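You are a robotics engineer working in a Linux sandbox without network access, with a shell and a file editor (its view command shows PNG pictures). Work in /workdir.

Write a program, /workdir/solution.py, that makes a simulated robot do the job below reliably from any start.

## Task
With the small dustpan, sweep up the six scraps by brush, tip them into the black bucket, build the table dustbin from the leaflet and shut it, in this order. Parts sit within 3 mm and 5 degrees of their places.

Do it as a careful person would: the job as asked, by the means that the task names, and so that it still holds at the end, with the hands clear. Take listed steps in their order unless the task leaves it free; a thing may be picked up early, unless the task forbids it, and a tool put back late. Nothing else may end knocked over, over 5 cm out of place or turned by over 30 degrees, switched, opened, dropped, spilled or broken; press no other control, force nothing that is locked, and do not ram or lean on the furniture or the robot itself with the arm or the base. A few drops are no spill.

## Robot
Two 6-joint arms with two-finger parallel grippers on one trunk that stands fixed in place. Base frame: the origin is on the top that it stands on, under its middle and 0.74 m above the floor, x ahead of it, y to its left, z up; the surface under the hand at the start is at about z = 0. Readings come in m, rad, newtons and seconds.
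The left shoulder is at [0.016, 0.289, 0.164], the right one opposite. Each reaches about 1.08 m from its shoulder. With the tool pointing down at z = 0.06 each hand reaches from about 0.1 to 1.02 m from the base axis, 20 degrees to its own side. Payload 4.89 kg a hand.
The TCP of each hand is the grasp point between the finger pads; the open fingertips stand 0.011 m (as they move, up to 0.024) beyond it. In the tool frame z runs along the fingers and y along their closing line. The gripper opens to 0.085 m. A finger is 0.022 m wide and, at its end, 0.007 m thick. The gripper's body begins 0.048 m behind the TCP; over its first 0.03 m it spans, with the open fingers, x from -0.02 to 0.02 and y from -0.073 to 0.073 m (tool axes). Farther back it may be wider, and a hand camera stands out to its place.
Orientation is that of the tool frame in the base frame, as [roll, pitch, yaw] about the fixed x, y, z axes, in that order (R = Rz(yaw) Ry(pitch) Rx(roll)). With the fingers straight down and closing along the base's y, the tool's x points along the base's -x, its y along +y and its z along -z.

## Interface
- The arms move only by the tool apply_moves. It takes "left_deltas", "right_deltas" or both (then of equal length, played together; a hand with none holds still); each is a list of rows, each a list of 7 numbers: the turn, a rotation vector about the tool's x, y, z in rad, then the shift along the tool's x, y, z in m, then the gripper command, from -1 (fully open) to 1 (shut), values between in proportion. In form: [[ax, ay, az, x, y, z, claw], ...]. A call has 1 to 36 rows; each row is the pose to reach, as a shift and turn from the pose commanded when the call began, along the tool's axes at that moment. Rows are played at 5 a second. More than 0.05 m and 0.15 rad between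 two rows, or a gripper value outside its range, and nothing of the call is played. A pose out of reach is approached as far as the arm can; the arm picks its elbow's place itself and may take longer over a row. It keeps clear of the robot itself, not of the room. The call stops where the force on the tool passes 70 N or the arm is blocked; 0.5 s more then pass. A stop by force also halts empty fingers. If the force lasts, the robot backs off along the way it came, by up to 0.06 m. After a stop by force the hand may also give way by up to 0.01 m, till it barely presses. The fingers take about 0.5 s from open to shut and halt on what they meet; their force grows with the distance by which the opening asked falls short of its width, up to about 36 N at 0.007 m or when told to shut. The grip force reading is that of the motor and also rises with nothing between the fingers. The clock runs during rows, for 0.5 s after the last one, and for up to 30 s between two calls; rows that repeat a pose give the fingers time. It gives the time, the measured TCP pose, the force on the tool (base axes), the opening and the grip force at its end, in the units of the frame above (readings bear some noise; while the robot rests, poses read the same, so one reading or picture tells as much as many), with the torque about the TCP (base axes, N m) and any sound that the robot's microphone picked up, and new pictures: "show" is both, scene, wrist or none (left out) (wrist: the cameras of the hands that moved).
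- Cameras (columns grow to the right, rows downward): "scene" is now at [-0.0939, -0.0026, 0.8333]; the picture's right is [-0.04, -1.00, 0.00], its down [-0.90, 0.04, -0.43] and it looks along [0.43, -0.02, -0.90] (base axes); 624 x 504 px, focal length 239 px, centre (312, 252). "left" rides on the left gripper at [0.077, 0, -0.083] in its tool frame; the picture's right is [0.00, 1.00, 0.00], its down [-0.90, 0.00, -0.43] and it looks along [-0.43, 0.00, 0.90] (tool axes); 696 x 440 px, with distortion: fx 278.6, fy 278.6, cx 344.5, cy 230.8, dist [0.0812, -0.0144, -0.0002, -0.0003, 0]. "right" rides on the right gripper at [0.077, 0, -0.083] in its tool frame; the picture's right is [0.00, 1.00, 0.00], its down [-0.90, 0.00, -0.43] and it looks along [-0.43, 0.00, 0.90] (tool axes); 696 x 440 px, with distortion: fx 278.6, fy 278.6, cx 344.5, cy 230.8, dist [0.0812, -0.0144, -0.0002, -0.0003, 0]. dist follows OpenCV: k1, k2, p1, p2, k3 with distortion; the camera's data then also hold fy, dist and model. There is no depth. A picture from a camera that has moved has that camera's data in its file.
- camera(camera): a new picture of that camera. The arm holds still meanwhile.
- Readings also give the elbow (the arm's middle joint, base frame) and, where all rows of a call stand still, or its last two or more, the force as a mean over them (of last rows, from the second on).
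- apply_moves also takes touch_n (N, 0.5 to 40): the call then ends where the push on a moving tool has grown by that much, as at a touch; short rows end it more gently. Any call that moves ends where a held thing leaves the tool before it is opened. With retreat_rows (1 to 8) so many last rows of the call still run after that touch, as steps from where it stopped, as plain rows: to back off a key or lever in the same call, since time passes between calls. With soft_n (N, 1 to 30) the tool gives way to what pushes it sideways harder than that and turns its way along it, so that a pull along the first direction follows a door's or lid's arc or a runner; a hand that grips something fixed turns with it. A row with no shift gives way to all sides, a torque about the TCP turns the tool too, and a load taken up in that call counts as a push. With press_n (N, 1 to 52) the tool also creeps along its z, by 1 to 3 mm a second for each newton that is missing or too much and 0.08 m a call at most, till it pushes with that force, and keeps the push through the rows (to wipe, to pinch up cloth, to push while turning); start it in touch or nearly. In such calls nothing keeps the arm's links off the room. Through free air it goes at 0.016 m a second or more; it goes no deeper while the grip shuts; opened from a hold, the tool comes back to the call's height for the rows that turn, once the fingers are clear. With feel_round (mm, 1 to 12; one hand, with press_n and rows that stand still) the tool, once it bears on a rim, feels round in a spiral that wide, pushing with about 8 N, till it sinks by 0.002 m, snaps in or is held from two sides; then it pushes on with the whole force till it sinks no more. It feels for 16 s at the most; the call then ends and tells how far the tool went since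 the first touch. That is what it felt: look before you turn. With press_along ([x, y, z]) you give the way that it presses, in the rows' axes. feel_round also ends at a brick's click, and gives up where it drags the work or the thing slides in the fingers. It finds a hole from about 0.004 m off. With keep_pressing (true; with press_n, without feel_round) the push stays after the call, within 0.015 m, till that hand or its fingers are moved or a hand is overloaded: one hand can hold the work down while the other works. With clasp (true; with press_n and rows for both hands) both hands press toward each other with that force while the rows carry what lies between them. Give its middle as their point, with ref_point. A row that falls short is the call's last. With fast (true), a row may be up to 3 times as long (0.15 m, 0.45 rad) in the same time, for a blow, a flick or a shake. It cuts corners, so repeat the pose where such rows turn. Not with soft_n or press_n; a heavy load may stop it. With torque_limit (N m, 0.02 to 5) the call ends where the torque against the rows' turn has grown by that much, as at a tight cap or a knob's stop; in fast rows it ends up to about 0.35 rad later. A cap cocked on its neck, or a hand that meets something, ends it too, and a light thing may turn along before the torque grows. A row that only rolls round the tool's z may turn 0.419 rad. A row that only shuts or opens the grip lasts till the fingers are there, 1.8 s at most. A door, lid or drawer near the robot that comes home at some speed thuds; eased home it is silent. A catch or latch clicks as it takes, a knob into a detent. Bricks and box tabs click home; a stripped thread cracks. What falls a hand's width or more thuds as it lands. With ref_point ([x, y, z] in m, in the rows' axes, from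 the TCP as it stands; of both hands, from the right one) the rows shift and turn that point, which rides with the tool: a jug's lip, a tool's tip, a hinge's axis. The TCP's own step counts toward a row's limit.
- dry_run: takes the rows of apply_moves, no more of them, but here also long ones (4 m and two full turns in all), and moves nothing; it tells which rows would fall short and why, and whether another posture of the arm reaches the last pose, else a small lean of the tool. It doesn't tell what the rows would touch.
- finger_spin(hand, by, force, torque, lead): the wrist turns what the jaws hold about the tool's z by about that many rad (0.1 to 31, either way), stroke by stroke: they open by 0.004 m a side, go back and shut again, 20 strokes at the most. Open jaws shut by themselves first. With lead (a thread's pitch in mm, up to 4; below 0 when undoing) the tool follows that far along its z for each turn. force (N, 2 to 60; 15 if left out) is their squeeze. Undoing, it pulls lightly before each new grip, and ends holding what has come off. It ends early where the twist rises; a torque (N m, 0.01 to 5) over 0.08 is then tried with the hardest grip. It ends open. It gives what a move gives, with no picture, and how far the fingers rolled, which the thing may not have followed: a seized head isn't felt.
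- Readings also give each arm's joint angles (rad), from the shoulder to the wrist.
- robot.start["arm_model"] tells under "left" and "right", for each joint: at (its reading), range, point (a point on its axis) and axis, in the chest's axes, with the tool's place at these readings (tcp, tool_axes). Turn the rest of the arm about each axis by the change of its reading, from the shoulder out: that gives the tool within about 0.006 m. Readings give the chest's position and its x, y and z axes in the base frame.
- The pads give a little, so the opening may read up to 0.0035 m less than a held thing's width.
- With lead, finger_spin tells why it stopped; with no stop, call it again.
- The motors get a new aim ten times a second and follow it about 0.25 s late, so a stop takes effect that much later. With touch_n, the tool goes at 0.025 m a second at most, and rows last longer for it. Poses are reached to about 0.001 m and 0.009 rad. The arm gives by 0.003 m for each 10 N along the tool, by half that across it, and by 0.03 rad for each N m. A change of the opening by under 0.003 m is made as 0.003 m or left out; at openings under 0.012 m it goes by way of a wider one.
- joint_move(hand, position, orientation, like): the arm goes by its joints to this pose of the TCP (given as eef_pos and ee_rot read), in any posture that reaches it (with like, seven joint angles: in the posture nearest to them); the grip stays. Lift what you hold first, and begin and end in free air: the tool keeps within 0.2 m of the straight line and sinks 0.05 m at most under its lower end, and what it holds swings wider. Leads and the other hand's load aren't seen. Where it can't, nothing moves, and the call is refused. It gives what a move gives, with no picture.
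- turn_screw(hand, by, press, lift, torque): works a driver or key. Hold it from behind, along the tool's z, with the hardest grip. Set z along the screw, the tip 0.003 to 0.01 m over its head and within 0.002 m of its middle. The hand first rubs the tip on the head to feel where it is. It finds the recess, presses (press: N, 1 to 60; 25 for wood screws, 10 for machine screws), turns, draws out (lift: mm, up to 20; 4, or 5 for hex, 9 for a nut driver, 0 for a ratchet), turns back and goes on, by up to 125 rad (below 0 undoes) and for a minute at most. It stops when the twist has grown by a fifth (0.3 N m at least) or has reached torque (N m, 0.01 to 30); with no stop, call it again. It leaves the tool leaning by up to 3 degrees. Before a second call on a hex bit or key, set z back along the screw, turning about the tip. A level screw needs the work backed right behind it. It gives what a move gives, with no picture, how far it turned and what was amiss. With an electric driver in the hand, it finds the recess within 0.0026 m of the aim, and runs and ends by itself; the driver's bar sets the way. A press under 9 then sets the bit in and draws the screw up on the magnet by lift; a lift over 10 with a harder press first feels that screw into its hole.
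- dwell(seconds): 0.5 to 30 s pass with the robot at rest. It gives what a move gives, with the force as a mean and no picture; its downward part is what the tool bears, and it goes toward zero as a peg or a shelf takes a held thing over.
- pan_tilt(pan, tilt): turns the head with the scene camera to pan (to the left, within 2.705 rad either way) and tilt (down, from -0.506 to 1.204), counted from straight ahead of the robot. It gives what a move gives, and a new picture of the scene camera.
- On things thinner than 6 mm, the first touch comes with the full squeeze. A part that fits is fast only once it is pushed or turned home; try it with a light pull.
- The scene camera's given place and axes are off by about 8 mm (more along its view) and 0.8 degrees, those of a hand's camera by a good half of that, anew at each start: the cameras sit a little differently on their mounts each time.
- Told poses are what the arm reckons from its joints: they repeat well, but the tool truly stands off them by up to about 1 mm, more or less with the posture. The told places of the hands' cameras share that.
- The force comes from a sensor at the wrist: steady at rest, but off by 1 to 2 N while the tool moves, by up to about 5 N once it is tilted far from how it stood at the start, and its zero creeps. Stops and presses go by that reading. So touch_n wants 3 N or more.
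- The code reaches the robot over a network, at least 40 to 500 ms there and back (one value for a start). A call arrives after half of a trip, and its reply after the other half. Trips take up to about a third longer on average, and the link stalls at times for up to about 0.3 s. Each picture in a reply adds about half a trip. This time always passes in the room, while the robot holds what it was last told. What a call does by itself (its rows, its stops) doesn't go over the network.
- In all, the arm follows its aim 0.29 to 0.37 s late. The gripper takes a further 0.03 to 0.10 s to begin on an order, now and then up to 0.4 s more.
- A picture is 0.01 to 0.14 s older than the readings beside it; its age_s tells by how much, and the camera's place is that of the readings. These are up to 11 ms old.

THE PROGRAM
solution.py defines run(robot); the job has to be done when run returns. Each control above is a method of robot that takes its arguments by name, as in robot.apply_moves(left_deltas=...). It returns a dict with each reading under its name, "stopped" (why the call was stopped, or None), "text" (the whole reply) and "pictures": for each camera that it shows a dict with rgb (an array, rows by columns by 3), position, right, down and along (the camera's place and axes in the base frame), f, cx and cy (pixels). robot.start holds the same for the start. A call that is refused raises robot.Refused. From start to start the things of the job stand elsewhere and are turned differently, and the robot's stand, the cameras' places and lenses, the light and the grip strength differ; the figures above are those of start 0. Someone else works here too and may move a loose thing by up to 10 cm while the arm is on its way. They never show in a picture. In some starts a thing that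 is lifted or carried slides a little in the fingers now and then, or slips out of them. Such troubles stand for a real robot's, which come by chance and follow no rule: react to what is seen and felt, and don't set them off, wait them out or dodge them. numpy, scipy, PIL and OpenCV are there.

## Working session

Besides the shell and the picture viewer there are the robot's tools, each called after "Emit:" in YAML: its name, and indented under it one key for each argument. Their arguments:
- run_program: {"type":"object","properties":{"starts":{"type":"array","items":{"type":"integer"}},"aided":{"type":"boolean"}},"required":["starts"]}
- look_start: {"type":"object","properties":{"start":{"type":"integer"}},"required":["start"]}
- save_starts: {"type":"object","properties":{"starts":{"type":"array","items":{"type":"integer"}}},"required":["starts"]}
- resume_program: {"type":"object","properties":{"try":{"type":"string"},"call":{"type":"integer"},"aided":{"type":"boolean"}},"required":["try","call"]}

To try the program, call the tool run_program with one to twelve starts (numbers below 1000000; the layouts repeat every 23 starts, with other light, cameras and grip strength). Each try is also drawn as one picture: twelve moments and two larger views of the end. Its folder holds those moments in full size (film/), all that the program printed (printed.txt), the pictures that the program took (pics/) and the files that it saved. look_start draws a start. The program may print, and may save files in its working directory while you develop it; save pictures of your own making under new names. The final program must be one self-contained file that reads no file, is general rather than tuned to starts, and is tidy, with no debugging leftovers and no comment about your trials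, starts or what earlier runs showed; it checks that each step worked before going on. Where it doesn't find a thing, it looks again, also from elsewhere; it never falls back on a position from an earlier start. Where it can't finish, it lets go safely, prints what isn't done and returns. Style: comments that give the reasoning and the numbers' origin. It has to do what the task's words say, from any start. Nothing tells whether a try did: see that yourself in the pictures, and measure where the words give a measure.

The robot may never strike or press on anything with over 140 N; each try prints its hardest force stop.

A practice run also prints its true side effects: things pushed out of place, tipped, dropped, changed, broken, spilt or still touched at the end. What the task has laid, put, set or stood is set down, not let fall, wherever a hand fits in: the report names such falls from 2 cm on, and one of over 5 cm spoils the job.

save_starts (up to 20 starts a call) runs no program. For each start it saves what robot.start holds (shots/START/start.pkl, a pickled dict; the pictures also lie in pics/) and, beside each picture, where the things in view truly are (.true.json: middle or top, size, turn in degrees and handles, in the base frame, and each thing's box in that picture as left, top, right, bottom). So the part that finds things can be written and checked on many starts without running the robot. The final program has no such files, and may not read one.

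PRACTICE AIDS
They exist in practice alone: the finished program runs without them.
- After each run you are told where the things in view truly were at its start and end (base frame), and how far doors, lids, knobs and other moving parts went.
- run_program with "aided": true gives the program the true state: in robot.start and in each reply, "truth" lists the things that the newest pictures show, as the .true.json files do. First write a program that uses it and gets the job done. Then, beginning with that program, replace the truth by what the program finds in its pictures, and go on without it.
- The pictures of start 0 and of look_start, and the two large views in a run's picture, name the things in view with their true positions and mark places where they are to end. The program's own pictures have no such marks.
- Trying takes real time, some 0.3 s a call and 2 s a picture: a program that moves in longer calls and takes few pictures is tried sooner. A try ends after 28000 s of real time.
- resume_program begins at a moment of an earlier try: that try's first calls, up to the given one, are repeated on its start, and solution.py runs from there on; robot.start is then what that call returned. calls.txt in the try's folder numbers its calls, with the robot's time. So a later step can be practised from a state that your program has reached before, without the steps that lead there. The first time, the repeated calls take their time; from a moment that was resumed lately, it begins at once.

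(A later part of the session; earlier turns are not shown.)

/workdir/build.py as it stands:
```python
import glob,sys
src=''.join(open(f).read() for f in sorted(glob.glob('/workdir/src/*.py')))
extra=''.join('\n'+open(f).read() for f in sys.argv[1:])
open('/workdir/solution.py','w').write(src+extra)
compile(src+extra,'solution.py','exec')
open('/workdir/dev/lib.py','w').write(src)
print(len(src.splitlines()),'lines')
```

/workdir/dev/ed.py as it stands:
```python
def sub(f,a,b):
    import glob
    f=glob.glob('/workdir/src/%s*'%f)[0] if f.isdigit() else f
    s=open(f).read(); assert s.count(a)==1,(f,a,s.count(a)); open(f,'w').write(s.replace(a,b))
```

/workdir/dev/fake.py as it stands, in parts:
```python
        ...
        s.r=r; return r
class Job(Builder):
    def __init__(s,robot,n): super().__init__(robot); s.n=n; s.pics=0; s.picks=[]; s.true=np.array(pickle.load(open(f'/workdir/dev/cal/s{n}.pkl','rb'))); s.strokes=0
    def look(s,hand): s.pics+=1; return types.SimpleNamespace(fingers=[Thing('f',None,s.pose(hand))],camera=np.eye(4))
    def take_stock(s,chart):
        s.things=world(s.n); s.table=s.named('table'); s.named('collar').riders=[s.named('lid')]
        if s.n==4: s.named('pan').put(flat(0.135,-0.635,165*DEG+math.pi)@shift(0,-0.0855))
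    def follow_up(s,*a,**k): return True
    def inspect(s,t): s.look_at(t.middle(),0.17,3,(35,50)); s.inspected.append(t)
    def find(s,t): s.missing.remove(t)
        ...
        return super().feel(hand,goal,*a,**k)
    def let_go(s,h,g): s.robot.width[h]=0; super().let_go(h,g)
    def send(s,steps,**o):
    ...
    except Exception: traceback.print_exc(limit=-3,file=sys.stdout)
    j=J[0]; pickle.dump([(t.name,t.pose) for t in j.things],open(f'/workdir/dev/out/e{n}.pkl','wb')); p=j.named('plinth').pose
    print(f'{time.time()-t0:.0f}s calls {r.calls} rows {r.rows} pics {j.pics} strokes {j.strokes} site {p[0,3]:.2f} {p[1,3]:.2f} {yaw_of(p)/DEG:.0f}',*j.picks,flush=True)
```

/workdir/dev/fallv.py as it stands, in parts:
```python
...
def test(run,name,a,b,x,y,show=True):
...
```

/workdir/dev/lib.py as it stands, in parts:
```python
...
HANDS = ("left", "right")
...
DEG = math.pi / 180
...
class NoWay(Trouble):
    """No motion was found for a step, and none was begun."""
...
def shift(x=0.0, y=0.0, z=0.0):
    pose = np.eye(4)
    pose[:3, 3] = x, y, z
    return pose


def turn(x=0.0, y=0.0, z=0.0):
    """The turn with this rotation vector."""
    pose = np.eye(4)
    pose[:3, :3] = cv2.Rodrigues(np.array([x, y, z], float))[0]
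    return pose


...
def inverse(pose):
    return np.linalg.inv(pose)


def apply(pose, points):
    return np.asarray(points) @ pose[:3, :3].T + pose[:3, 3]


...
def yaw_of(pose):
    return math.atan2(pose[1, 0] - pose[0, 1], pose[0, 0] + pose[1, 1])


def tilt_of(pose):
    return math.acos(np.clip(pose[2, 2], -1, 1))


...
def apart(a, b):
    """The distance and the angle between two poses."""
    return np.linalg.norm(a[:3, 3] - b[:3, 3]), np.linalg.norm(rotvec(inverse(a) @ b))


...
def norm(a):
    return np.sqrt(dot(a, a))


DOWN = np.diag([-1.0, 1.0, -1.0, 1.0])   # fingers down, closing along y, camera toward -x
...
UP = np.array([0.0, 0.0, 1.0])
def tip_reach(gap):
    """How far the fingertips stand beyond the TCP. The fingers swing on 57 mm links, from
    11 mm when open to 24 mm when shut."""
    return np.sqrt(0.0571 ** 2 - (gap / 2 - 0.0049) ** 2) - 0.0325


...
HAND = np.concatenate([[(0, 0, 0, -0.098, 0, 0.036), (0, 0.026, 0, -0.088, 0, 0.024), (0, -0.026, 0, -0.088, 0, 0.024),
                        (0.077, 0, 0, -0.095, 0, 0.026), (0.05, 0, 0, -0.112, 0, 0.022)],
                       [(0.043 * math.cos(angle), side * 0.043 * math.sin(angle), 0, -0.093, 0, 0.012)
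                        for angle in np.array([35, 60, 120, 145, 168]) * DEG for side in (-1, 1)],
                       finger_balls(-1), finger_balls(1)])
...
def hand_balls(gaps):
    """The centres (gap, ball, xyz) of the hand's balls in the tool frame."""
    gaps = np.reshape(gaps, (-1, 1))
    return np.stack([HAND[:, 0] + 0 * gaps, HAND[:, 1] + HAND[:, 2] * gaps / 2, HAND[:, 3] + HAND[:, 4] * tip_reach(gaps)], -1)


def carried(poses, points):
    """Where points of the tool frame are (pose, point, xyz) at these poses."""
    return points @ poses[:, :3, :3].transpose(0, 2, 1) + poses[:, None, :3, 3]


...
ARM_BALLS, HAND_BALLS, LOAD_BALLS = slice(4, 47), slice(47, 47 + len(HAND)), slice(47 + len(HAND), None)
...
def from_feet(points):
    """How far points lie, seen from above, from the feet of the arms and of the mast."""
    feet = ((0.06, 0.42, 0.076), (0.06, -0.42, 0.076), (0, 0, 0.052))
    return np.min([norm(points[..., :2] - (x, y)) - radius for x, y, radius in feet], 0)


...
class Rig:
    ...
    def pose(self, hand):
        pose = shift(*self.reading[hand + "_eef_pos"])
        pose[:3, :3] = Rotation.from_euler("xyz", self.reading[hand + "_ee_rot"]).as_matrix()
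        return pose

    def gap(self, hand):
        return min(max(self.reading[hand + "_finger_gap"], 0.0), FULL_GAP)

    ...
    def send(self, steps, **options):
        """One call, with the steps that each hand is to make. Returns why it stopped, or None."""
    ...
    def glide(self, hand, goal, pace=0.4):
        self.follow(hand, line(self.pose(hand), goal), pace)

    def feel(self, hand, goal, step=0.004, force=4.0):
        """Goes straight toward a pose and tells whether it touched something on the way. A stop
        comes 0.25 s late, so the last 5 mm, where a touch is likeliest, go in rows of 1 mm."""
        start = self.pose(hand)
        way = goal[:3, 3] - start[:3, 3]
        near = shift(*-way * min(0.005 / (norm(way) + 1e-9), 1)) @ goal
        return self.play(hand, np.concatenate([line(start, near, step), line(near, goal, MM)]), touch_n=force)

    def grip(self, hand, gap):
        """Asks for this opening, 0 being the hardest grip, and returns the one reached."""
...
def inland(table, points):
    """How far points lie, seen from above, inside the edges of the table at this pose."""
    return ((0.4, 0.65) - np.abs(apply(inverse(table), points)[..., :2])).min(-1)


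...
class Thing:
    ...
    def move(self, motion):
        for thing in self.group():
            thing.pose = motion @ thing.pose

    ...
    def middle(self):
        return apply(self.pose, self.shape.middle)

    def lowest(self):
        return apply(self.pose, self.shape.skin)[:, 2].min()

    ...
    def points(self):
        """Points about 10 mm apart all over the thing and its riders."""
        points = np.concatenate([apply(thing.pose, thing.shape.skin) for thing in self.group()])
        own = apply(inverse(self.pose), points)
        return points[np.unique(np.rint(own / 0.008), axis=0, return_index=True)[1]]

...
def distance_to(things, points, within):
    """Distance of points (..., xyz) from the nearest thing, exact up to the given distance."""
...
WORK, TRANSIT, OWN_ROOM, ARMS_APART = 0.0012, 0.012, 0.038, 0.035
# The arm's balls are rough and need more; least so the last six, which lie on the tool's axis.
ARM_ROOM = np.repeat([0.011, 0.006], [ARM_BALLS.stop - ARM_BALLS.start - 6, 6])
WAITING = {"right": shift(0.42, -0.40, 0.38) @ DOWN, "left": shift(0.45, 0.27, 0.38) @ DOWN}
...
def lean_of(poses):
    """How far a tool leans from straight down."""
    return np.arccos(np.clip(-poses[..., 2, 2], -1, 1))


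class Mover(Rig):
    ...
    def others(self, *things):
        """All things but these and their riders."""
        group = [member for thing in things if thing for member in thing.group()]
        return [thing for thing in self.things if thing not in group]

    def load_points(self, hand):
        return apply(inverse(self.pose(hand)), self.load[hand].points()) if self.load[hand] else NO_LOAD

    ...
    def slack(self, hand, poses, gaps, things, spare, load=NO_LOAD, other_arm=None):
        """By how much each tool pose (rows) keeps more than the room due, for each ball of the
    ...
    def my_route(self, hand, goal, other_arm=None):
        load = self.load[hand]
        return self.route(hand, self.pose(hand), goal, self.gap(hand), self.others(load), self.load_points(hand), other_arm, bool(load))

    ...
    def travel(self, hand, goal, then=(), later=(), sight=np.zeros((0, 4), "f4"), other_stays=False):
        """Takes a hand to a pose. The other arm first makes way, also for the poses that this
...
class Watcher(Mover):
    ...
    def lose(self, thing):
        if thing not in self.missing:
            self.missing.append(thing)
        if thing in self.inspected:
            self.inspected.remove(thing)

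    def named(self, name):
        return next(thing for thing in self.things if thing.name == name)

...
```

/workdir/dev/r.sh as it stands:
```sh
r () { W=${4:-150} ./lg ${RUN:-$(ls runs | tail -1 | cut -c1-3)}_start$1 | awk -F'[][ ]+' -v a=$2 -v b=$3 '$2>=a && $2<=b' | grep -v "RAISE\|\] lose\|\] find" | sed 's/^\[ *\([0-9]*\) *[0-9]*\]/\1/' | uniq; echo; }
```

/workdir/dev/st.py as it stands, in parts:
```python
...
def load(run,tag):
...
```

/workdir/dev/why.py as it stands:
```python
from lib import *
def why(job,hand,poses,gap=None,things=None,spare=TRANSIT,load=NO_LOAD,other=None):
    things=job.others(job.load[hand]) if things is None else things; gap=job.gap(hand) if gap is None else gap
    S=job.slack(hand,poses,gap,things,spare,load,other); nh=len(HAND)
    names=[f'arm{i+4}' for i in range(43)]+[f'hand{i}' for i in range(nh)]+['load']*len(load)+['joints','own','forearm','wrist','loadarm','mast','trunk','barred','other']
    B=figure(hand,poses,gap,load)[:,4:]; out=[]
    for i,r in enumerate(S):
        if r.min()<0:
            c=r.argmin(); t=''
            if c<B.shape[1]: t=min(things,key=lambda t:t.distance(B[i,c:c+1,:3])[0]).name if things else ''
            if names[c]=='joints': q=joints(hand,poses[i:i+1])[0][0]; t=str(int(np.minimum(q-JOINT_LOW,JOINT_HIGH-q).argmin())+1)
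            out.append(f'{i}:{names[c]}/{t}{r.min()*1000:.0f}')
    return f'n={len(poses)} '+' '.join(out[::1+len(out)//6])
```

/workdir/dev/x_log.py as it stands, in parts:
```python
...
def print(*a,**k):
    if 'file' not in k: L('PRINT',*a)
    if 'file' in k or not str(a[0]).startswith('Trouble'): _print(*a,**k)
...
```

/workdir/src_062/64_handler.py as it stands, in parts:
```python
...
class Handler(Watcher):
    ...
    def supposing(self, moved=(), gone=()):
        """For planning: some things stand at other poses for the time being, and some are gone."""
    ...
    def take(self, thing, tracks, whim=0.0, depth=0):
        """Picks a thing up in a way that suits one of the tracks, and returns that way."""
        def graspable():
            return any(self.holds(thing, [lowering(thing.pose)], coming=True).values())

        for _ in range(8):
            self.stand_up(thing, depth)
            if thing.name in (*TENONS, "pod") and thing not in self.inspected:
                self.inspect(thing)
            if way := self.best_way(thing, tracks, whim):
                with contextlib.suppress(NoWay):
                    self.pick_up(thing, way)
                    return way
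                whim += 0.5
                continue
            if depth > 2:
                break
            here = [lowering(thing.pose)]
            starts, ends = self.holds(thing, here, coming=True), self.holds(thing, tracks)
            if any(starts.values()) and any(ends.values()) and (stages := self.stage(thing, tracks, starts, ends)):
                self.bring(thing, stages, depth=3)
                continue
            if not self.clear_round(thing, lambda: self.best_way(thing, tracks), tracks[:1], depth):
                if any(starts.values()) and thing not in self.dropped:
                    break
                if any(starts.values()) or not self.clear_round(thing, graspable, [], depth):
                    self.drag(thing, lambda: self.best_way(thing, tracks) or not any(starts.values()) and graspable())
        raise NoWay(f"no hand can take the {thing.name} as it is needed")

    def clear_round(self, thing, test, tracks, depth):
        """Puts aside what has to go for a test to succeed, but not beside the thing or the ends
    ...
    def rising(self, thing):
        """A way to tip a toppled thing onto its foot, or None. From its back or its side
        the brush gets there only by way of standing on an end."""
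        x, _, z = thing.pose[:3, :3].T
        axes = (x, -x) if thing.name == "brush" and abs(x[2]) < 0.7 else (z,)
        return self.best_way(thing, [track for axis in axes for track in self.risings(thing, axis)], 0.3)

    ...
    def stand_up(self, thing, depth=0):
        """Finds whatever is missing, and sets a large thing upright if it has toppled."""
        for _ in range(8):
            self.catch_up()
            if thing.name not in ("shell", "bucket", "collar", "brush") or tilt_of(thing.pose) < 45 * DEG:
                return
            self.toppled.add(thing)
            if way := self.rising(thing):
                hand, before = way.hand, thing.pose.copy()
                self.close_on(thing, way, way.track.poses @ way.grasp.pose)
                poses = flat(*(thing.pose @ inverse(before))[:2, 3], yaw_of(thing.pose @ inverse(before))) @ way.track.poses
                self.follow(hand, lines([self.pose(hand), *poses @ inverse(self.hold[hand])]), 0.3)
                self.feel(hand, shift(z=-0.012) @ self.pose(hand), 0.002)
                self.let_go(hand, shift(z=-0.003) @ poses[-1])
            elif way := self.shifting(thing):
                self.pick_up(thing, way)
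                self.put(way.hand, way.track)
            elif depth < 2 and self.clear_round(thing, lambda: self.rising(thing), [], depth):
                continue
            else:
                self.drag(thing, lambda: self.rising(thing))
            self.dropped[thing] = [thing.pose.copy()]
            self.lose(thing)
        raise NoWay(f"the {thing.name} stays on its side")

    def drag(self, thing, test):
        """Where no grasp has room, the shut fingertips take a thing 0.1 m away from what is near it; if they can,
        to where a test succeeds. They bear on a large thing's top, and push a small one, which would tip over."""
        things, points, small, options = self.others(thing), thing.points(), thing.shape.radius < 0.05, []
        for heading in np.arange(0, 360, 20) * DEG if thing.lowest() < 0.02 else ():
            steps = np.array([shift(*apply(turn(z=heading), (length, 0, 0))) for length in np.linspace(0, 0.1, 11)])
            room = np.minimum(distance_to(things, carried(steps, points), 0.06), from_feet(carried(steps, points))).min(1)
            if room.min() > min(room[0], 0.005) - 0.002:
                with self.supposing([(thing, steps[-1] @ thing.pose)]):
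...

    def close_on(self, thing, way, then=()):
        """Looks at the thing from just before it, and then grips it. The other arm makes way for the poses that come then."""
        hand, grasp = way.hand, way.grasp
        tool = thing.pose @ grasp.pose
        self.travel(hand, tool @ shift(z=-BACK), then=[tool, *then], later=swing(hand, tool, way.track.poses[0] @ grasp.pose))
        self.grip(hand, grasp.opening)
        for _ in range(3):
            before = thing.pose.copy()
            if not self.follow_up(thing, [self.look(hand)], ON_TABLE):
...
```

```bash
cd /workdir; cat dev/ed.py; sed -n 1,75p src/54_search.py; cat dev/x_log.py | sed -n 1,200p | cut -c1-220 | head -90
```

```text
def sub(f,a,b):
    import glob
    f=glob.glob('/workdir/src/%s*'%f)[0] if f.isdigit() else f
    s=open(f).read(); assert s.count(a)==1,(f,a,s.count(a)); open(f,'w').write(s.replace(a,b))
# ---------------------------------------------------------------------------------------
# Searching. Pictures from several places are laid over each other in a level plane: what
# really lies at that height coincides, and all else blurs.
# ---------------------------------------------------------------------------------------

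class Chart:
    """A part of the table (middle, size and cell in m) as these views show it. A faint edge counts half."""

    def __init__(self, views, table, middle, size, cell, faint=1.3 * FAINT_EDGE):
        counts = [fft.next_fast_len(math.ceil(length / cell)) for length in np.broadcast_to(size, 2)]
        axes = [centre + (np.arange(count) - count // 2) * cell for centre, count in zip(middle, counts)]
        self.views, self.table, self.cell, self.faint = views, table, cell, faint
        self.grid = np.stack(np.meshgrid(*axes, [0.0], indexing="ij"), -1)[:, :, 0].astype("f4")
        self.spectra = {}

    def layers(self, height, bare=False):
        """For each view: the view, its tones in the plane at this height, and where they count."""
        for view in self.views:
            pixels = view.pixels(self.grid + height * UP)
            valid = view.inside(pixels) & (sample(view.bare if bare else view.free * view.unclaimed, pixels, cv2.INTER_NEAREST) > 0)
            if valid.any():
                yield view, sample(view.tones, pixels), valid

    def spectrum(self, height):
        """The Fourier transform of the edges at this height. An edge is a complex number with
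        twice its angle, so that its two sides add up while clutter cancels."""
        if height not in self.spectra:
            total, count = np.zeros(self.grid.shape[:2], "c8"), 1.0
            for _, tones, valid in self.layers(height):
                gx, gy = (cv2.Sobel(tones, -1, *order, scale=1 / 8) for order in ((0, 1), (1, 0)))
                xx, xy, yy = dot(gx, gx), dot(gx, gy), dot(gy, gy)
                total += valid * (yy - xx - 2j * xy) / (xx + yy + self.faint ** 2)
                count = count + valid
            self.spectra[height] = fft.fft2(ndimage.gaussian_filter(total / count, 0.7).astype("c8"))
        return self.spectra[height]

    def places(self, shape, rest, yaws, count):
        """The likeliest places, as (score, pose), of a shape that lies in this rest."""
        thing = Thing("", shape, rest)
        points, tangents = apply(rest, shape.points), shape.tangents @ rest[:3, :3].T
        eyes = [(x * shape.radius, y * shape.radius, 0.45) for x, y in ((-1.5, 0), (1.5, 0), (0, -1.5), (0, 1.5))]
        weight = sum(1.0 - hidden(points, np.array(eye), [thing]) for eye in eyes)
        weight *= (np.abs(tangents[:, 2]) < 0.3) & (np.abs(shape.normals @ rest[2, :3]) < 0.08)
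        level = np.rint(points[:, 2] / (2 * self.cell)).astype(int)
        levels = sorted(set(level), key=lambda k: -weight[level == k].sum())[:7 if tilt_of(rest) else 3]
        weight /= weight[np.isin(level, levels)].sum()
        best, best_yaw = np.full(self.grid.shape[:2], -1.0, "f4"), np.zeros(self.grid.shape[:2])
        for yaw in yaws:
            cells = np.rint(apply(turn(z=yaw), points)[:, :2] / self.cell).astype(int) % best.shape
            edge = weight * np.exp(2j * (np.arctan2(tangents[:, 1], tangents[:, 0]) + yaw))
            product = 0
            for k in levels:
                stamp = np.zeros(best.shape, "c8")
                np.add.at(stamp, tuple(cells[level == k].T), edge[level == k])
                height = round(np.average(points[level == k, 2], weights=weight[level == k] + 1e-9), 3)
                product = product + self.spectrum(height) * fft.fft2(stamp).conj()
            score = fft.ifft2(product).real
            best_yaw[score > best] = yaw
            best = np.maximum(best, score)
        return [(best[cell], flat(*self.grid[cell][:2], best_yaw[cell]) @ rest)
                for cell in peaks(best, min(shape.radius / 2, 0.03) / self.cell)[:count]]

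    def spots(self, tint, height):
        """Where patches of this tint lie at this height, the clearest first."""
        total, seen = np.zeros(self.grid.shape[:2], "f4"), 1.0
        for view, tones, valid in self.layers(height, bare=True):
            total += valid * likeness(tones[..., 1:] - view.table_tint, tint)
            seen = seen + valid
        score = ndimage.gaussian_filter(total / seen, 0.006 / self.cell)
        return [self.grid[cell] + height * UP for cell in peaks(score, 0.02 / self.cell)[:8] if score[cell] > 0.08]

    def ring(self):
        """The pose of the hoop, however it has come to rest: poses drawn at random are bred until
        they lie on green in all views."""
        maps = [ndimage.distance_transform_edt(view.bare * likeness(view.tones[..., 1:] - view.table_tint, GREEN) < 0.5).astype("f4")
# ---- development wrapper: logging, snapshots, resume ----
import time as _time, pickle as _pickle, os as _os, traceback as _tb, json as _json
_LOG=open('log.txt','w',buffering=1); _S=dict(calls=0,depth=0,t=0.0,truth={},t0=_time.time(),pics=0)
def L(*a): print(f"[{_S['calls']:4d} {_S['t']:5.0f}]"+' '*_S['depth'],*a,file=_LOG)
_print=print
def print(*a,**k):
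    if 'file' not in k: L('PRINT',*a)
    if 'file' in k or not str(a[0]).startswith('Trouble'): _print(*a,**k)
class _Proxy:
    def __init__(s,r): s.r=r; s.start=r.start; s.Refused=r.Refused
    def __getattr__(s,n):
        f=getattr(s.r,n)
        def g(**k):
            if _S['t']>_S.get('cap',1e9): _S['cap']=1e9; raise Stuck('TIME CAP')
            arm=_S.get('arm'); cut=False
            if arm and n=='apply_moves' and arm['h']+'_deltas' in k:
                rows=np.array(k[arm['h']+'_deltas'])
                if rows[0,6]<0.999: _S['arm']=None
                elif arm['n']<len(rows):
                    rows=rows[:arm['n']+3]; rows[arm['n']:,6]=arm['claw']; rows=np.concatenate([rows,rows[-1:]])[:36]
                    k={arm['h']+'_deltas':rows.tolist(),**({'touch_n':k['touch_n']} if 'touch_n' in k else {})}; cut=True
                else: arm['n']-=len(rows)
            _S['calls']+=1; out=f(**k)
            if cut:
                _S['arm']=None; _S['calls']+=2; heard=out.get('heard') or ''
                out=f(**{arm['h']+'_deltas':[[0]*6+[arm['claw']]]*4}); heard+=out.get('heard') or ''
                out=dict(f(**{arm['h']+'_deltas':[[0]*6+[1]]*3}),stopped='stopped: INJECTED '+arm['name']+' left the tool',heard=heard)
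            if n=='dry_run':
                if 'would' in out['text']: L('DRY',out['text'][:230].replace('\n',' '))
                return out
            pass; _S['t']=out.get('t',_S['t']) or _S['t']
            if n=='camera':
                _S['pics']+=1
                _S['truth']=out.get('truth') or []
            if out.get('stopped') and 'as much as was asked' not in out['stopped']: L('STOPPED',out['stopped'][:200])
            _S['text']=out.get('text',''); _S['last']=k
            for l in _S['text'].split('\n'):
                if 'leant' in l: L('PRINT LEANT',l)
            if out.get('heard'): L('HEARD',out['heard'])
            if 'press_n' in k: L('press',k['press_n'],*[f"{h} z{out[h+'_eef_pos'][2]:.4f} F{np.round(out[h+'_force'],0)}" for h in HANDS])
            return out
        return g
_TN={'bin plinth':'plinth','bin shell':'shell','black bucket':'bucket','liner hoop':'hoop','lid collar':'collar','small dustpan':'pan','hand brush':'brush','small bag roll':'roll','charcoal pod':'pod','brush comb':'comb'
def P(p): return f"({p[0,3]*1000:.1f} {p[1,3]*1000:.1f} {p[2,3]*1000:.1f} y{yaw_of(p)/DEG:.0f} t{tilt_of(p)/DEG:.1f})"
def _true(thing):
    c=[t for t in _S['truth'] if _TN.get(t['name'])==thing.name]
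    if not c: return ''
    pts=np.concatenate([apply(t.pose,t.shape.skin) for t in (thing.group() if thing.name=='collar' else [thing])])
    t=min(c,key=lambda t:norm(np.array(t['centre'])-thing.middle()))
    return f" | true-mid {np.round((np.array(t['centre'])-thing.middle())*1000,0)} y{t['yaw']} t{t['tilt']}"
def _d(a):
    if isinstance(a,Thing): return a.name
    if isinstance(a,Way): return f"<{a.hand} w{a.grasp.width*1000:.0f} c{a.cost:.2f} at{np.round(a.grasp.pose[:3,3]*1000)} lean{lean_of(a.track.poses[-1]@a.grasp.pose)/DEG:.0f}>"
    if isinstance(a,Track): return 'to'+P(a.poses[-1])
    if isinstance(a,np.ndarray): return P(a) if a.shape==(4,4) else str(np.round(a,3)) if a.size<5 else ''
    if isinstance(a,(str,int,float,bool,np.bool_)): return str(round(a,3) if isinstance(a,float) else a)
    return ''
def _dump(job,name,a,k):
    T=[]; SN={id(v):n for n,v in globals().items() if isinstance(v,Shape)}
    def enc(x):
        if isinstance(x,Thing):
            if not any(x is t for t in T): T.append(x)
            return ('@T',[x is t for t in T].index(True))
        if isinstance(x,tuple) and hasattr(x,'_fields'): return ('@N',type(x).__name__,[enc(v) for v in x])
        if isinstance(x,(list,tuple)): return ('@L',type(x).__name__,[enc(v) for v in x])
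        if isinstance(x,dict): return ('@D',[(enc(a),enc(b)) for a,b in x.items() if not (isinstance(a,str) and a in ('robot','pictures','truth'))])
        return x if isinstance(x,(np.ndarray,np.generic,int,float,str,bool)) else None
    d=dict(job=enc(vars(job)),name=name,a=enc(a),k=enc(k)); d['T']=[]
    for t in T: d['T'].append((t.name,SN.get(id(t.shape)),t.pose,t.loose,enc(t.riders)))
    f=f"at{_S['calls']}_{name}.pkl"
    if not _os.path.exists(f): _pickle.dump(d,open(f,'wb'))
def _wrap(cls,name,after=None,quiet=False):
    f=getattr(cls,name)
    def g(self,*a,**k):
        if not quiet: L(name,*filter(None,map(_d,a))); _S['depth']+=1
        try: r=f(self,*a,**k)
        except Exception as e:
            if not getattr(e,'logged',0): _dump(self,name,a,k)
            if not getattr(e,'logged',0): e.logged=1; L('RAISE',type(e).__name__,e,'in',name); 'short' in str(e) and L('TEXT',[l[:200] for l in _S['text'].split('\n') if 'row' in l or 'reach' in l],*[f"{h} {P(self.pose(h
            raise
        finally:
            if not quiet: _S['depth']-=1
        if after: after(self,r,*a)
        return r
    setattr(cls,name,g)
_fit=fit; _last=[0,0]
def fit(*a,**k):
    r=_fit(*a,**k); _last[:]=r; _fits.append(r); return r
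_locate=locate
def locate(t,c,o):
```

```bash
cd /workdir; export OMP_NUM_THREADS=1; sed -n 150,300p src/54_search.py
```

```text
    """The cells that are highest within this many cells, the highest first."""
    cells = np.argwhere((score == ndimage.maximum_filter(score, 2 * int(spacing) + 1)) & (score > 0))
    return sorted(map(tuple, cells), key=lambda cell: -score[cell])


def resting(shape, attitude):
    """The pose in which a shape lies on the table in this attitude, with its middle over the origin."""
    lowest = apply(attitude, shape.skin)[:, 2].min() if tilt_of(attitude) > 0 else 0
    return shift(*-apply(attitude, shape.middle)[:2], -lowest) @ attitude


def clip_attitudes(shape):
    """A clip can lie on either side, or on any long face of the hull round its profile."""
    corners = cv2.convexHull(np.concatenate([shape.skin, shape.points])[:, ::2].astype("f4") / MM)[:, 0]
    corners = cv2.approxPolyDP(corners, 1.0, True)[:, 0]
    faces = [b - a for a, b in zip(corners, np.roll(corners, -1, 0)) if norm(b - a) > 9]
    return [turn(y=math.atan2(z, x)) for x, z in faces] + [turn(x=side * math.pi / 2) for side in (-1, 1)]


class Kind:
    """How to find a kind of thing: the turn about its z after which it looks the same, its attitudes
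    on the table and those into which it may topple, and for the small ones the tint."""

    def __init__(self, shape, period, attitudes=(np.eye(4),), sides=(), tint=None):
        self.shape, self.period, self.tint = shape, period * DEG, tint
        self.rests, self.sides = ([resting(shape, attitude) for attitude in some] for some in (attitudes, sides))
        # A large thing that has fallen may be propped up on another, which is 10 to 50 mm high.
        props = [turn(**{axis: angle * DEG}) for axis in "xy" for angle in (-24, -12, 12, 24) if tint is None]
        self.falls = [resting(shape, prop @ attitude) for attitude in (*attitudes, *sides) for prop in (np.eye(4), *props)]
        self.stands = self.rests if tint is None else self.falls      # in which it may be set down


SIDES = (turn(x=math.pi / 2), turn(y=math.pi / 2))
# In the order in which they are looked for: the plainest first, which then claim their places.
KINDS = {"shell": Kind(SHELL, 180, sides=SIDES), "bucket": Kind(BUCKET, 180, sides=SIDES), "hoop": Kind(HOOP, 180),
         "plinth": Kind(PLINTH, 180),
         # The collar can lie on its open lid, or stand on that and a tenon.
         "collar": Kind(COLLAR, 360, sides=(turn(x=-87 * DEG), turn(y=106 * DEG), turn(y=-106 * DEG))),
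         "pan": Kind(PAN, 360), "brush": Kind(BRUSH, 180, sides=(*SIDES, DOWN)),
         "roll": Kind(ROLL, 180, sides=SIDES[:1], tint=GREEN), "pod": Kind(POD, 5, sides=(SIDES[0], DOWN), tint=(0.09, 0.64)),
         "comb": Kind(COMB, 360, clip_attitudes(COMB), tint=(0.43, 0.72)),
         "hook": Kind(HOOK, 360, clip_attitudes(HOOK), tint=(-0.53, -0.77)),
         "label": Kind(LABEL, 360, clip_attitudes(LABEL), tint=(0.8, 0.4))}


def best_views(views, point, count=6):
    """The nearest views that show a point; after them those that may show what is round it."""
    def shows(view):
        return view.inside(view.pixels(point), 15) and view.free[tuple(view.pixels(point).astype(int)[::-1])]

    return sorted(views, key=lambda view: (not shows(view), norm(view.camera[:3, 3] - point)))[:count]


def likely_poses(thing, chart, others, fallen=False):
    """Poses that a thing might have, the likeliest first."""
    # The half-built bin is known by the last of its large parts.
    mark = [part for part in thing.group() if part is thing or part.name in ("shell", "collar")][-1]
    kind, seat, found = KINDS[mark.name], inverse(thing.pose) @ mark.pose, []
    rests, period = (kind.falls, 2 * math.pi) if fallen else (kind.rests, kind.period)
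    # What has fallen may lie on the bin.
    rivals = [other for other in others if other.loose or other.name == "roll" or not fallen]

    def vacant(point):
        tents = [other.room(point) for other in others if other.name == "leaflet"]
        return min(from_feet(point), inland(chart.table.pose, point), *tents) > 0 and all(
            norm(other.middle()[:2] - point[:2]) > min(0.4 * other.shape.radius, 0.035) for other in rivals)

    if fallen and thing.name == "hoop":
        return [pose @ turn(z=yaw) for pose in (chart.ring(), chart.ring()) for yaw in (0, math.pi / 2)]
    if kind.tint is not None:
        for height in (0.02, 0.16) if fallen else (0.02,):
            for spot in list(filter(vacant, chart.spots(kind.tint, height)))[:1]:
                for rest, yaw in itertools.product(rests, np.arange(0, period - 1e-6, 30 * DEG)):
                    thing.put(flat(*spot[:2], yaw, fallen * (height + 0.02)) @ rest)
                    settle(thing, others)
                    share, _ = fit(thing, best_views(chart.views, spot, 4), others, (0.005, 0.005, 0.003 * fallen, 0, 0, 0.18), rounds=1)
                    found.append((share, thing.pose.copy()))
    else:
        # A shape that is nearly the same after half a turn is tried both ways.
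        for rest, yaws in itertools.product(rests, np.arange(0, period - 1e-6, 5 * DEG).reshape(-1, 36)):
            places = chart.places(kind.shape, rest @ seat, yaws, 10)
            places = [(score, pose @ inverse(seat)) for score, pose in places if vacant(apply(pose, kind.shape.middle))]
            found += places[:1 if fallen else 4]
    return [pose for _, pose in sorted(found, key=lambda place: -place[0])]


def merit(thing, views, others, doubt, rounds=3):
    """Fits a thing to the views that show it best. The share of edge points met counts for less
    if few of them show; one clear view has about two thirds of those on its sharp edges."""
    share, count = fit(thing, best_views(views, thing.middle()), others, doubt, rounds=rounds)
    return share * count / math.hypot(count, 25 + 0.25 * (norm(thing.shape.normals) == 0).sum())


def locate_fallen(thing, chart, others, guesses):
    """Puts a thing where it suits the chart's views best, in any attitude in which it rests on
    something. Returns the share of its edges met there."""
    best, best_pose = 0.0, thing.pose.copy()
    doubt, middle = np.repeat([0.005, min(0.008 / thing.shape.radius, 0.25)], 3), shift(*thing.shape.middle)
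    # A fit may stop short of the truth, so the last ones begin at random round the best so far.
    for pose in guesses + likely_poses(thing, chart, others, fallen=True)[:20] + [None] * 16:
        thing.put(best_pose @ middle @ nudge(RANDOM.normal(0, doubt)) @ inverse(middle) if pose is None else pose)
        for _ in range(2):
            share = merit(thing, chart.views, others, doubt)
        if share > best and abs(clearance(thing, others)) < 0.005:
            best, best_pose = share, thing.pose.copy()
    thing.put(best_pose)
    thing.move(shift(z=max(-thing.lowest(), 0)))
    return best


def locate(thing, chart, others):
    """Puts a thing where on the table it suits the chart's views best. Returns the share of its edges met there."""
    before, fits = thing.pose.copy(), []
    for pose in likely_poses(thing, chart, others)[:12]:
        thing.put(pose)
        share = merit(thing, chart.views, others, (0.004, 0.004, 0, 0, 0, 0.1))
        fits.append((share, thing.pose.copy()))
    if not fits:
        return 0.0
    share, pose = max(fits, key=lambda entry: entry[0])
    if KINDS[thing.name].period == math.pi and all(part.name != "collar" for part in thing.group()):
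        pose = min((pose @ turn(z=flip) for flip in FLIPS), key=lambda flipped: apart(flipped, before)[1])
    # It may lean on something; that is believed only if it suits the pictures clearly better.
    thing.put(pose)
    leaning = merit(thing, chart.views, others, (0.004, 0.004, 0.003, 0.06, 0.06, 0.05), rounds=4)
    if leaning < share + 0.08 or tilt_of(thing.pose @ inverse(pose)) < 3 * DEG:
        thing.put(pose)
        leaning = share
    return leaning


def vented(pose, views):
    """Above 0 if the pod's top is up at this pose, below 0 if its plain foot is. Along circles over the
    top's slits the brightness wavers by 0.1 or more, and on the foot by 0.01."""
    angles, radii = np.meshgrid(np.arange(0, 360, 5) * DEG, (0.007, 0.009))
    circles, total = apply(pose, np.dstack([radii * np.cos(angles), radii * np.sin(angles), np.full_like(radii, POD.high[2])])), 0.0
    for view in views:
        ray = view.camera[:3, 3] - circles[0, 0]
        if ray @ pose[:3, 2] > 0.25 * norm(ray):
            brightness = sample(view.tones, view.pixels(circles))[..., 0]
            total += min(np.std(brightness - ndimage.uniform_filter1d(brightness, 6, mode="wrap")), 0.1) - 0.035
    return total


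def same_place(name, a, b, distance, angle):
    """Whether two poses of a kind of thing are alike, its symmetry allowed for."""
    middle, period, between = KINDS[name].shape.middle, KINDS[name].period, inverse(a) @ b
    return (norm(apply(a, middle) - apply(b, middle)) < distance
            and max(tilt_of(between), abs(wrap(yaw_of(between), period))) < angle)
```

```bash
cd /workdir; export OMP_NUM_THREADS=1; python3 - <<'E'
import sys; sys.path.insert(0,'dev')
from ed import sub
sub('60','''# The arm's balls are rough and need more; least so the last six, which lie on the tool's axis.
ARM_ROOM = np.repeat([0.011, 0.006], [ARM_BALLS.stop - ARM_BALLS.start - 6, 6])''','''# The arm's balls are rough and need more. In turn: the upper arm; the forearm, whose end stands out 69 mm round
# the fourth joint; the wrist's housings; and the last four balls, which lie on the tool's axis.
ARM_ROOM = np.repeat([0.011, 0.034, 0.014, 0.006], [20, 12, 7, 4])''')
s=open('dev/fake.py').read()
if 'ROUTES' not in s:
    s=s.replace("    def let_go(s,h,g)","""    def my_route(s,hand,goal,other_arm=None):
        r=super().my_route(hand,goal,other_arm)
        if s.load[hand] and apart(s.pose(hand),goal)[0]>0.06:
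            SN={id(v):n for n,v in vars(lib).items() if isinstance(v,Shape)}
            ROUTES.append(dict(n=s.n,name=s.load[hand].name,hand=hand,start=s.pose(hand),goal=goal,gap=s.gap(hand),things=[(t.name,SN.get(id(t.shape)),t.pose.copy()) for t in s.others(s.load[hand])],load=s.load_points(hand),other=other_arm,legs=r))
        return r
    def let_go(s,h,g)""").replace("class Job(Builder):","ROUTES=[]\nclass Job(Builder):").replace("    j=J[0]; pickle","    pickle.dump(ROUTES,open(f'/workdir/dev/out/r{n}.pkl','wb'))\n    j=J[0]; pickle")
    open('dev/fake.py','w').write(s)
E
python3 build.py; cd dev; (nohup sh -c 'for n in 21 14 0 19 7 10 ; do timeout 500 python3 fake.py $n > out/$n.txt 2>&1; done' >/dev/null 2>&1 &); ls ../runs/062_start42/ | head -40; . ./r.sh; cd ..; RUN=062 r 42 1020 1060 200 | head -70
```

```text
2898 lines
at1026_travel.pkl
at1057_drag.pkl
at112_close_on.pkl
at409_travel.pkl
at436_travel.pkl
at602_travel.pkl
at606_travel.pkl
at676_travel.pkl
at85_travel.pkl
at886_take.pkl
calls.txt
film
film.png
log.txt
looks.pkl
pics
printed.txt
snap1.pkl
snap2.pkl
snap3.pkl
snap4.pkl
snap5.pkl
snap6.pkl
snap7.pkl
snap8.pkl
snap9.pkl
solution.py
1022 fu hook pic194 0.45/161 d[ 0.5 0.5 -0. ] 0.4deg (454.6 -198.9 -0.0 y161 t0.3) 
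1024 hold hook pic195 0.62/135 0.61/135 d[-0. -0.2 -0. ] r[ 0.4 -0.1 0. ] (454.4 -199.1 25.0 y161 t0.4) 
1024 put right to(380.9 44.2 147.5 y90 t0.0) plinth
1026 STOPPED stopped in row 10 (right hand): the held thing left the tool; the commanded pose is now the measured one
1026 HEARD thud
1026 PRINT Trouble: the right hand stopped in row 10 (right hand): the held thing left the tool; the commanded pose is now the measured one.
1043 locate hook 0.4 (503.8 -222.1 4.4 y57 t38.5) 
1043 fallen hook pic 199 0.52 (500.0 -226.9 10.3 y54 t44.4) 12s
1043 inspect hook
1057 locate hook 0.38 (514.2 -198.4 4.4 y-121 t38.5) 
1057 fallen hook pic 202 0.44 (494.9 -216.8 3.8 y7 t31.1) 9s
1057 drag hook
1057 PRINT Trouble: no hand can get at the hook.
1057 drag hook
1057 PRINT Trouble: no hand can get at the hook.
1057 drag hook
1057 PRINT Trouble: no hand can get at the hook.
1057 seat hook 0.015
1057 drag hook
1057 PRINT Trouble: no hand can get at the hook.
1057 drag hook
1057 PRINT Trouble: no hand can get at the hook.
1057 drag hook
1057 PRINT Trouble: no hand can get at the hook.
1057 PRINT Stopped: no hand can get at the hook
```

```bash
cd /workdir/dev; export OMP_NUM_THREADS=1; cat crop.py | head -20; python3 crop.py 062_start42 0.16 199,505,-216,15 200,505,-216,15 201,505,-216,15 202,505,-216,15 203,505,-216,15 204,505,-216,15
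```

```text
# crop.py RUN size x y z pic... : crops round a world point
import sys,glob,cv2,numpy as np
sys.path.insert(0,'/workdir/dev')
from lk import *
run=sys.argv[1]; S=float(sys.argv[2]); L=looks(run); ims=[]
for a in sys.argv[3:]:
    n,*p=a.split(','); v=view_of(L[int(n)])[0]
    if p: pt=np.array(list(map(float,p))+[0])[:3]/1000
    c=v.pixels(pt); r=S/norm(v.camera[:3,3]-pt)*280/2
    M=np.array([[150/r,0,150-c[0]*150/r],[0,150/r,150-c[1]*150/r]])
    im=cv2.warpAffine(v.rgb[...,::-1].copy(),M,(300,300),flags=cv2.INTER_CUBIC); cv2.putText(im,n,(3,14),0,0.5,(0,255,255),1); ims.append(im)
ims+=[0*ims[0]]*(-len(ims)%4 if len(ims)>4 else 0)
cv2.imwrite('/workdir/pics/t.png',np.vstack([np.hstack(ims[i:i+4]) for i in range(0,len(ims),4)]))Traceback (most recent call last):
  File "/workdir/dev/crop.py", line 7, in <module>
    n,*p=a.split(','); v=view_of(L[int(n)])[0]
                                 ~^^^^^^^^
KeyError: 203
```

View /workdir/pics/t.png

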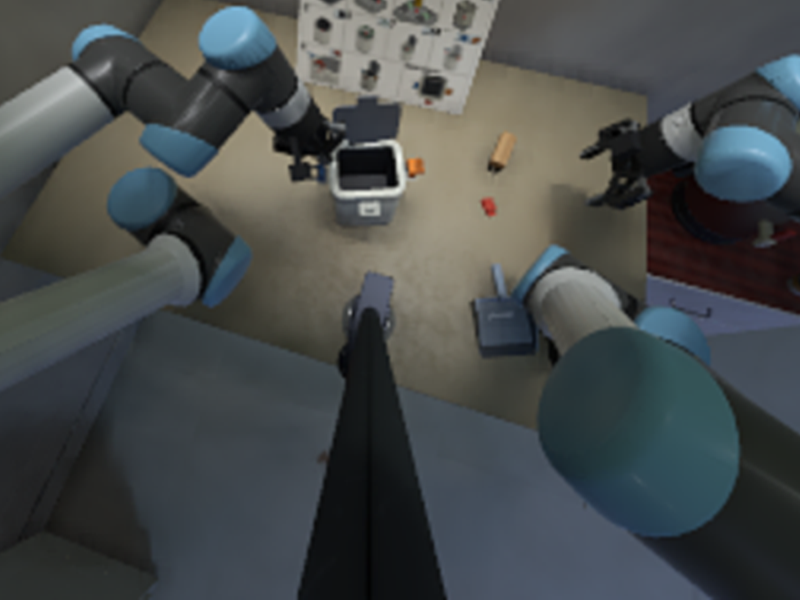

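```bash
cd /workdir/dev; export OMP_NUM_THREADS=1; python3 crop.py 062_start42 0.16 196,505,-216,15 197 198 199 200 201 202; python3 - <<'E'
from st import *
j,name,a,k=load('062_start42','1057_')
for t in j.things: print(t.name,(t.middle()*1000).round(),round(yaw_of(t.pose)/DEG),round(tilt_of(t.pose)/DEG),t.loose)
h=j.named('hook'); print([ (t.name,round(float(distance_to([t],h.points(),0.2).min()),4)) for t in j.others(h)], h.lowest())
E
```

```text
table [321.  55. 500.] 0 0 False
leaflet [603. -21. 130.] 5 0 False
shell [380. -40.  81.] -90 0 False
bucket [379. -40. 103.] -90 0 False
hoop [382. -40. 156.] 90 0 False
plinth [380. -40.  11.] -90 0 False
collar [367. -40. 158.] -90 0 False
lid [440. -40. 233.] -90 96 False
pan [ 293. -364.   20.] -169 0 True
brush [ 503. -301.   27.] -101 0 True
roll [379.  -0.  25.] -91 0 False
roll [379. -77.  25.] -94 0 False
pod [380. -40.  24.] -91 0 False
comb [ 412. -322.   11.] 60 0 True
hook [ 507. -210.    8.] -121 38 True
label [  54. -234.    8.] 38 90 True
[('table', 0.1918), ('leaflet', -0.0029), ('shell', 0.117), ('bucket', 0.1349), ('hoop', 0.1737), ('plinth', 0.1168), ('collar', 0.1638), ('lid', 0.1942), ('pan', 0.1645), ('brush', 0.0296), ('roll', 0.1993), ('roll', 0.1362), ('pod', 0.1796), ('comb', 0.1105), ('label', 0.2)] -2.177077962350893e-16
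```

View /workdir/pics/t.png

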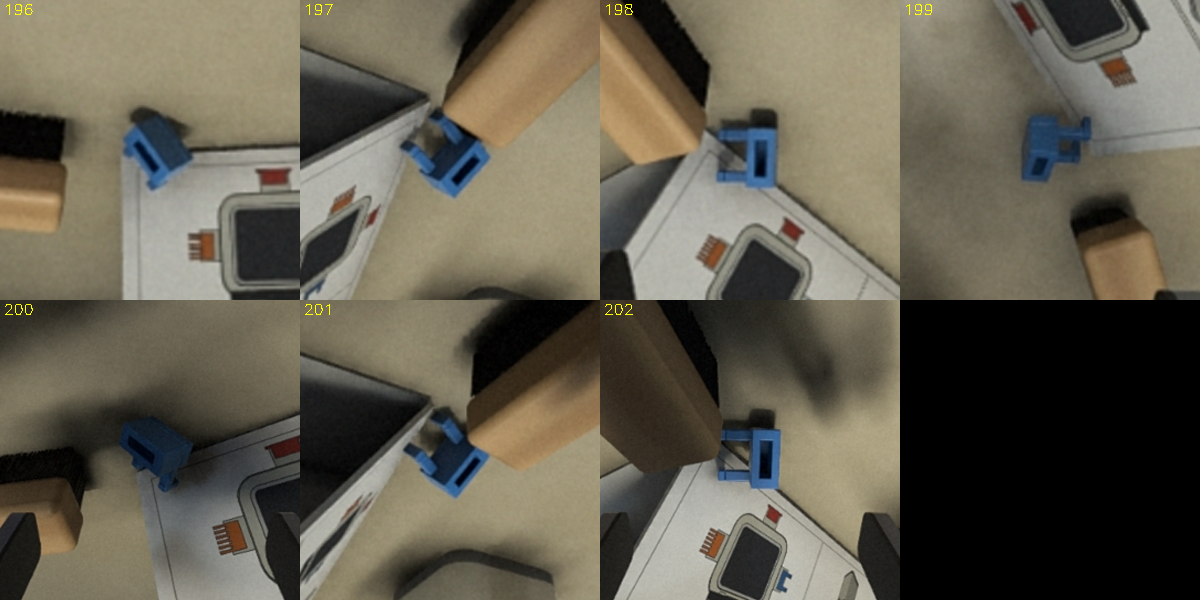

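```bash
cd /workdir; export OMP_NUM_THREADS=1; python3 - <<'E'
import sys,re; sys.path.insert(0,'dev')
from ed import sub
s=open('src/64_handler.py').read()
a=s.index('    def drag(self, thing, test):'); b=s.index('    def close_on(')
s=s[:a]+'''    def drags(self, thing, test=bool):
        """Ways for the shut fingertips to take a thing away from what is near it; first, to where a test succeeds.
        They bear on its top, but a small thing would tip over, and is pushed from the side if there is room."""
        things, points, options = self.others(thing), thing.points(), []
        for heading, length in itertools.product(np.arange(0, 360, 20) * DEG, (0.1, 0.05)) if thing.lowest() < 0.02 else ():
            steps = np.array([shift(*apply(turn(z=heading), (way, 0, 0))) for way in np.linspace(0, length, 11)])
            room = np.minimum(distance_to(things, carried(steps, points), 0.06), from_feet(carried(steps, points))).min(1)
            if room.min() > min(room[0], 0.005) - 0.002 and inland(self.table.pose, apply(steps[-1], points)).min() > 0:
                with self.supposing([(thing, steps[-1] @ thing.pose)]):
                    options.append((0.4 * norm(thing.middle()[:2] - (0.35, 0)) - room[-1] - bool(test()), heading, steps))
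        options.sort(key=lambda option: option[0])
        # The fingertips' broad side faces the heading, unless there is no room for that.
        attitudes = np.array([turn(z=toward) @ turn(y=lean) @ turn(z=spin - toward) @ DOWN for lean, spin, toward in itertools.product(
            np.array([10, 25, 40, 50]) * DEG, np.array([90, -90, 60, -60, 120, -120, 0, 180]) * DEG, np.arange(0, 360, 30) * DEG)])
        attitudes = attitudes @ shift(z=-tip_reach(0))
        attitudes[:, 2, 3] -= (carried(attitudes, hand_balls(0)[0])[..., 2] - HAND[:, 5]).min(1)
        for on_top, (_, heading, steps), hand in itertools.product([False] * bool(thing.shape.radius < 0.05) + [True], options, HANDS):
            ahead = apply(turn(z=heading), (1, 0, 0))
            if on_top:
                place = points[np.argmax(points[:, 2] - 0.5 * norm(points[:, :2] - thing.middle()[:2]))]
            else:
                place = (thing.middle() + (((points - thing.middle()) @ ahead).min() - 0.016) * ahead) * (1, 1, 0) + 0.002 * UP
            tools = shift(*place) @ turn(z=heading) @ attitudes
            for step, back, near in [(steps[0], 0.04, self.things), (steps[0], 0, self.things)] + [(step, 0, things) for step in steps[2::2]]:
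                if len(tools):
                    tools = tools[self.slack(hand, shift(z=0.005) @ step @ tools @ shift(z=-back), 0, near, WORK).min(1) > 0]
            for tool in () if self.load[hand] else tools[::1 + len(tools) // 3]:
                yield hand, tool, steps, on_top

    def drag(self, thing, test, depth):
        """Drags a thing for which no grasp has room, or else clears away what keeps the fingertips from it."""
        for hand, tool, steps, on_top in self.drags(thing, test):
            with contextlib.suppress(NoWay):
                self.grip(hand, 0)
                self.travel(hand, shift(z=0.005) @ tool @ shift(z=-0.04), then=steps @ tool)
                self.lose(thing)
                if on_top:
                    self.glide(hand, shift(z=0.005) @ tool, 0.2)
                    self.feel(hand, shift(z=-0.008) @ tool, force=3)
                    self.send({hand: inverse(tool) @ steps @ tool}, press_n=4, press_along=(-tool[2, :3]).tolist())
                elif not self.feel(hand, tool):
                    self.feel(hand, steps[-1] @ tool, force=6)
                self.glide(hand, shift(z=0.005) @ self.pose(hand) @ shift(z=-0.04))
                return thing.move(steps[-1])
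        if depth > 1 or not self.clear_round(thing, lambda: next(self.drags(thing), None), [], depth):
            self.lose(thing)      # it may lie otherwise than was thought
            raise NoWay(f"no hand can get at the {thing.name}")

'''+s[b:]
open('src/64_handler.py','w').write(s)
sub('64','self.drag(thing, lambda: self.rising(thing))','self.drag(thing, lambda: self.rising(thing), depth)')
sub('64','not any(starts.values()) and graspable())','not any(starts.values()) and graspable(), depth)')
E
grep -n "drag(" src/*.py; python3 build.py; cd dev; cat > t_drag.py <<'E'
from st import *
import time
j,name,a,k=load('062_start42','1057_')
h=j.named('hook')
t0=time.time()
for i,(hand,tool,steps,top) in enumerate(j.drags(h)):
    print(hand,top,(steps[-1][:3,3]*1000).round(),round(lean_of(tool)/DEG),(tool[:3,3]*1000).round(),round(time.time()-t0,1))
    if i>6: break
with j.supposing(gone=[j.named('brush')]):
  for i,(hand,tool,steps,top) in enumerate(j.drags(h)):
    print('nobrush',hand,top,(steps[-1][:3,3]*1000).round(),round(lean_of(tool)/DEG),(tool[:3,3]*1000).round(),round(time.time()-t0,1))
    if i>6: break
E
python3 t_drag.py; cat out/21.txt out/14.txt | cut -c1-400
```

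```text
src/64_handler.py:232:                    self.drag(thing, lambda: self.best_way(thing, tracks) or not any(starts.values()) and graspable(), depth)
src/64_handler.py:302:                self.drag(thing, lambda: self.rising(thing), depth)
src/64_handler.py:336:    def drag(self, thing, test, depth):
2906 lines
right True [-100.    0.    0.] 10 [ 507. -206.   51.] 2.2
right True [-100.    0.    0.] 25 [ 506. -215.   52.] 2.2
right True [-100.    0.    0.] 25 [ 512. -217.   52.] 2.2
right True [-94.  34.   0.] 10 [ 510. -210.   51.] 2.4
right True [-94.  34.   0.] 25 [ 513. -216.   52.] 2.4
right True [-94.  34.   0.] 40 [ 496. -209.   51.] 2.4
right True [-50.  87.   0.] 25 [ 512. -217.   50.] 2.6
right True [-50.  87.   0.] 40 [ 504. -220.   51.] 2.6
nobrush right False [-50.  87.   0.] 25 [ 516. -247.   26.] 3.1
nobrush right False [-50.  87.   0.] 40 [ 512. -250.   27.] 3.1
nobrush right False [-50.  87.   0.] 50 [ 516. -258.   25.] 3.1
nobrush right False [-17.  98.   0.] 10 [ 510. -251.   28.] 4.0
nobrush right False [-17.  98.   0.] 25 [ 510. -258.   26.] 4.0
nobrush right False [-17.  98.   0.] 40 [ 502. -258.   26.] 4.0
nobrush right False [-25.  43.   0.] 25 [ 515. -242.   28.] 4.2
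nobrush right False [-25.  43.   0.] 40 [ 517. -256.   27.] 4.2
--- 21
--- 14
55s calls 312 rows 2971 pics 79 strokes 0 site 0.26 -0.02 -90 plinth:r0/0 roll:r0/0 roll:l0/0 pod:r0/0 shell:l0/0 bucket:l3/3 hoop:l0/0 collar:l1/0 hook:r0/0 comb:r0/0 label:r0/0 label:r45/45 label:r0/0
```

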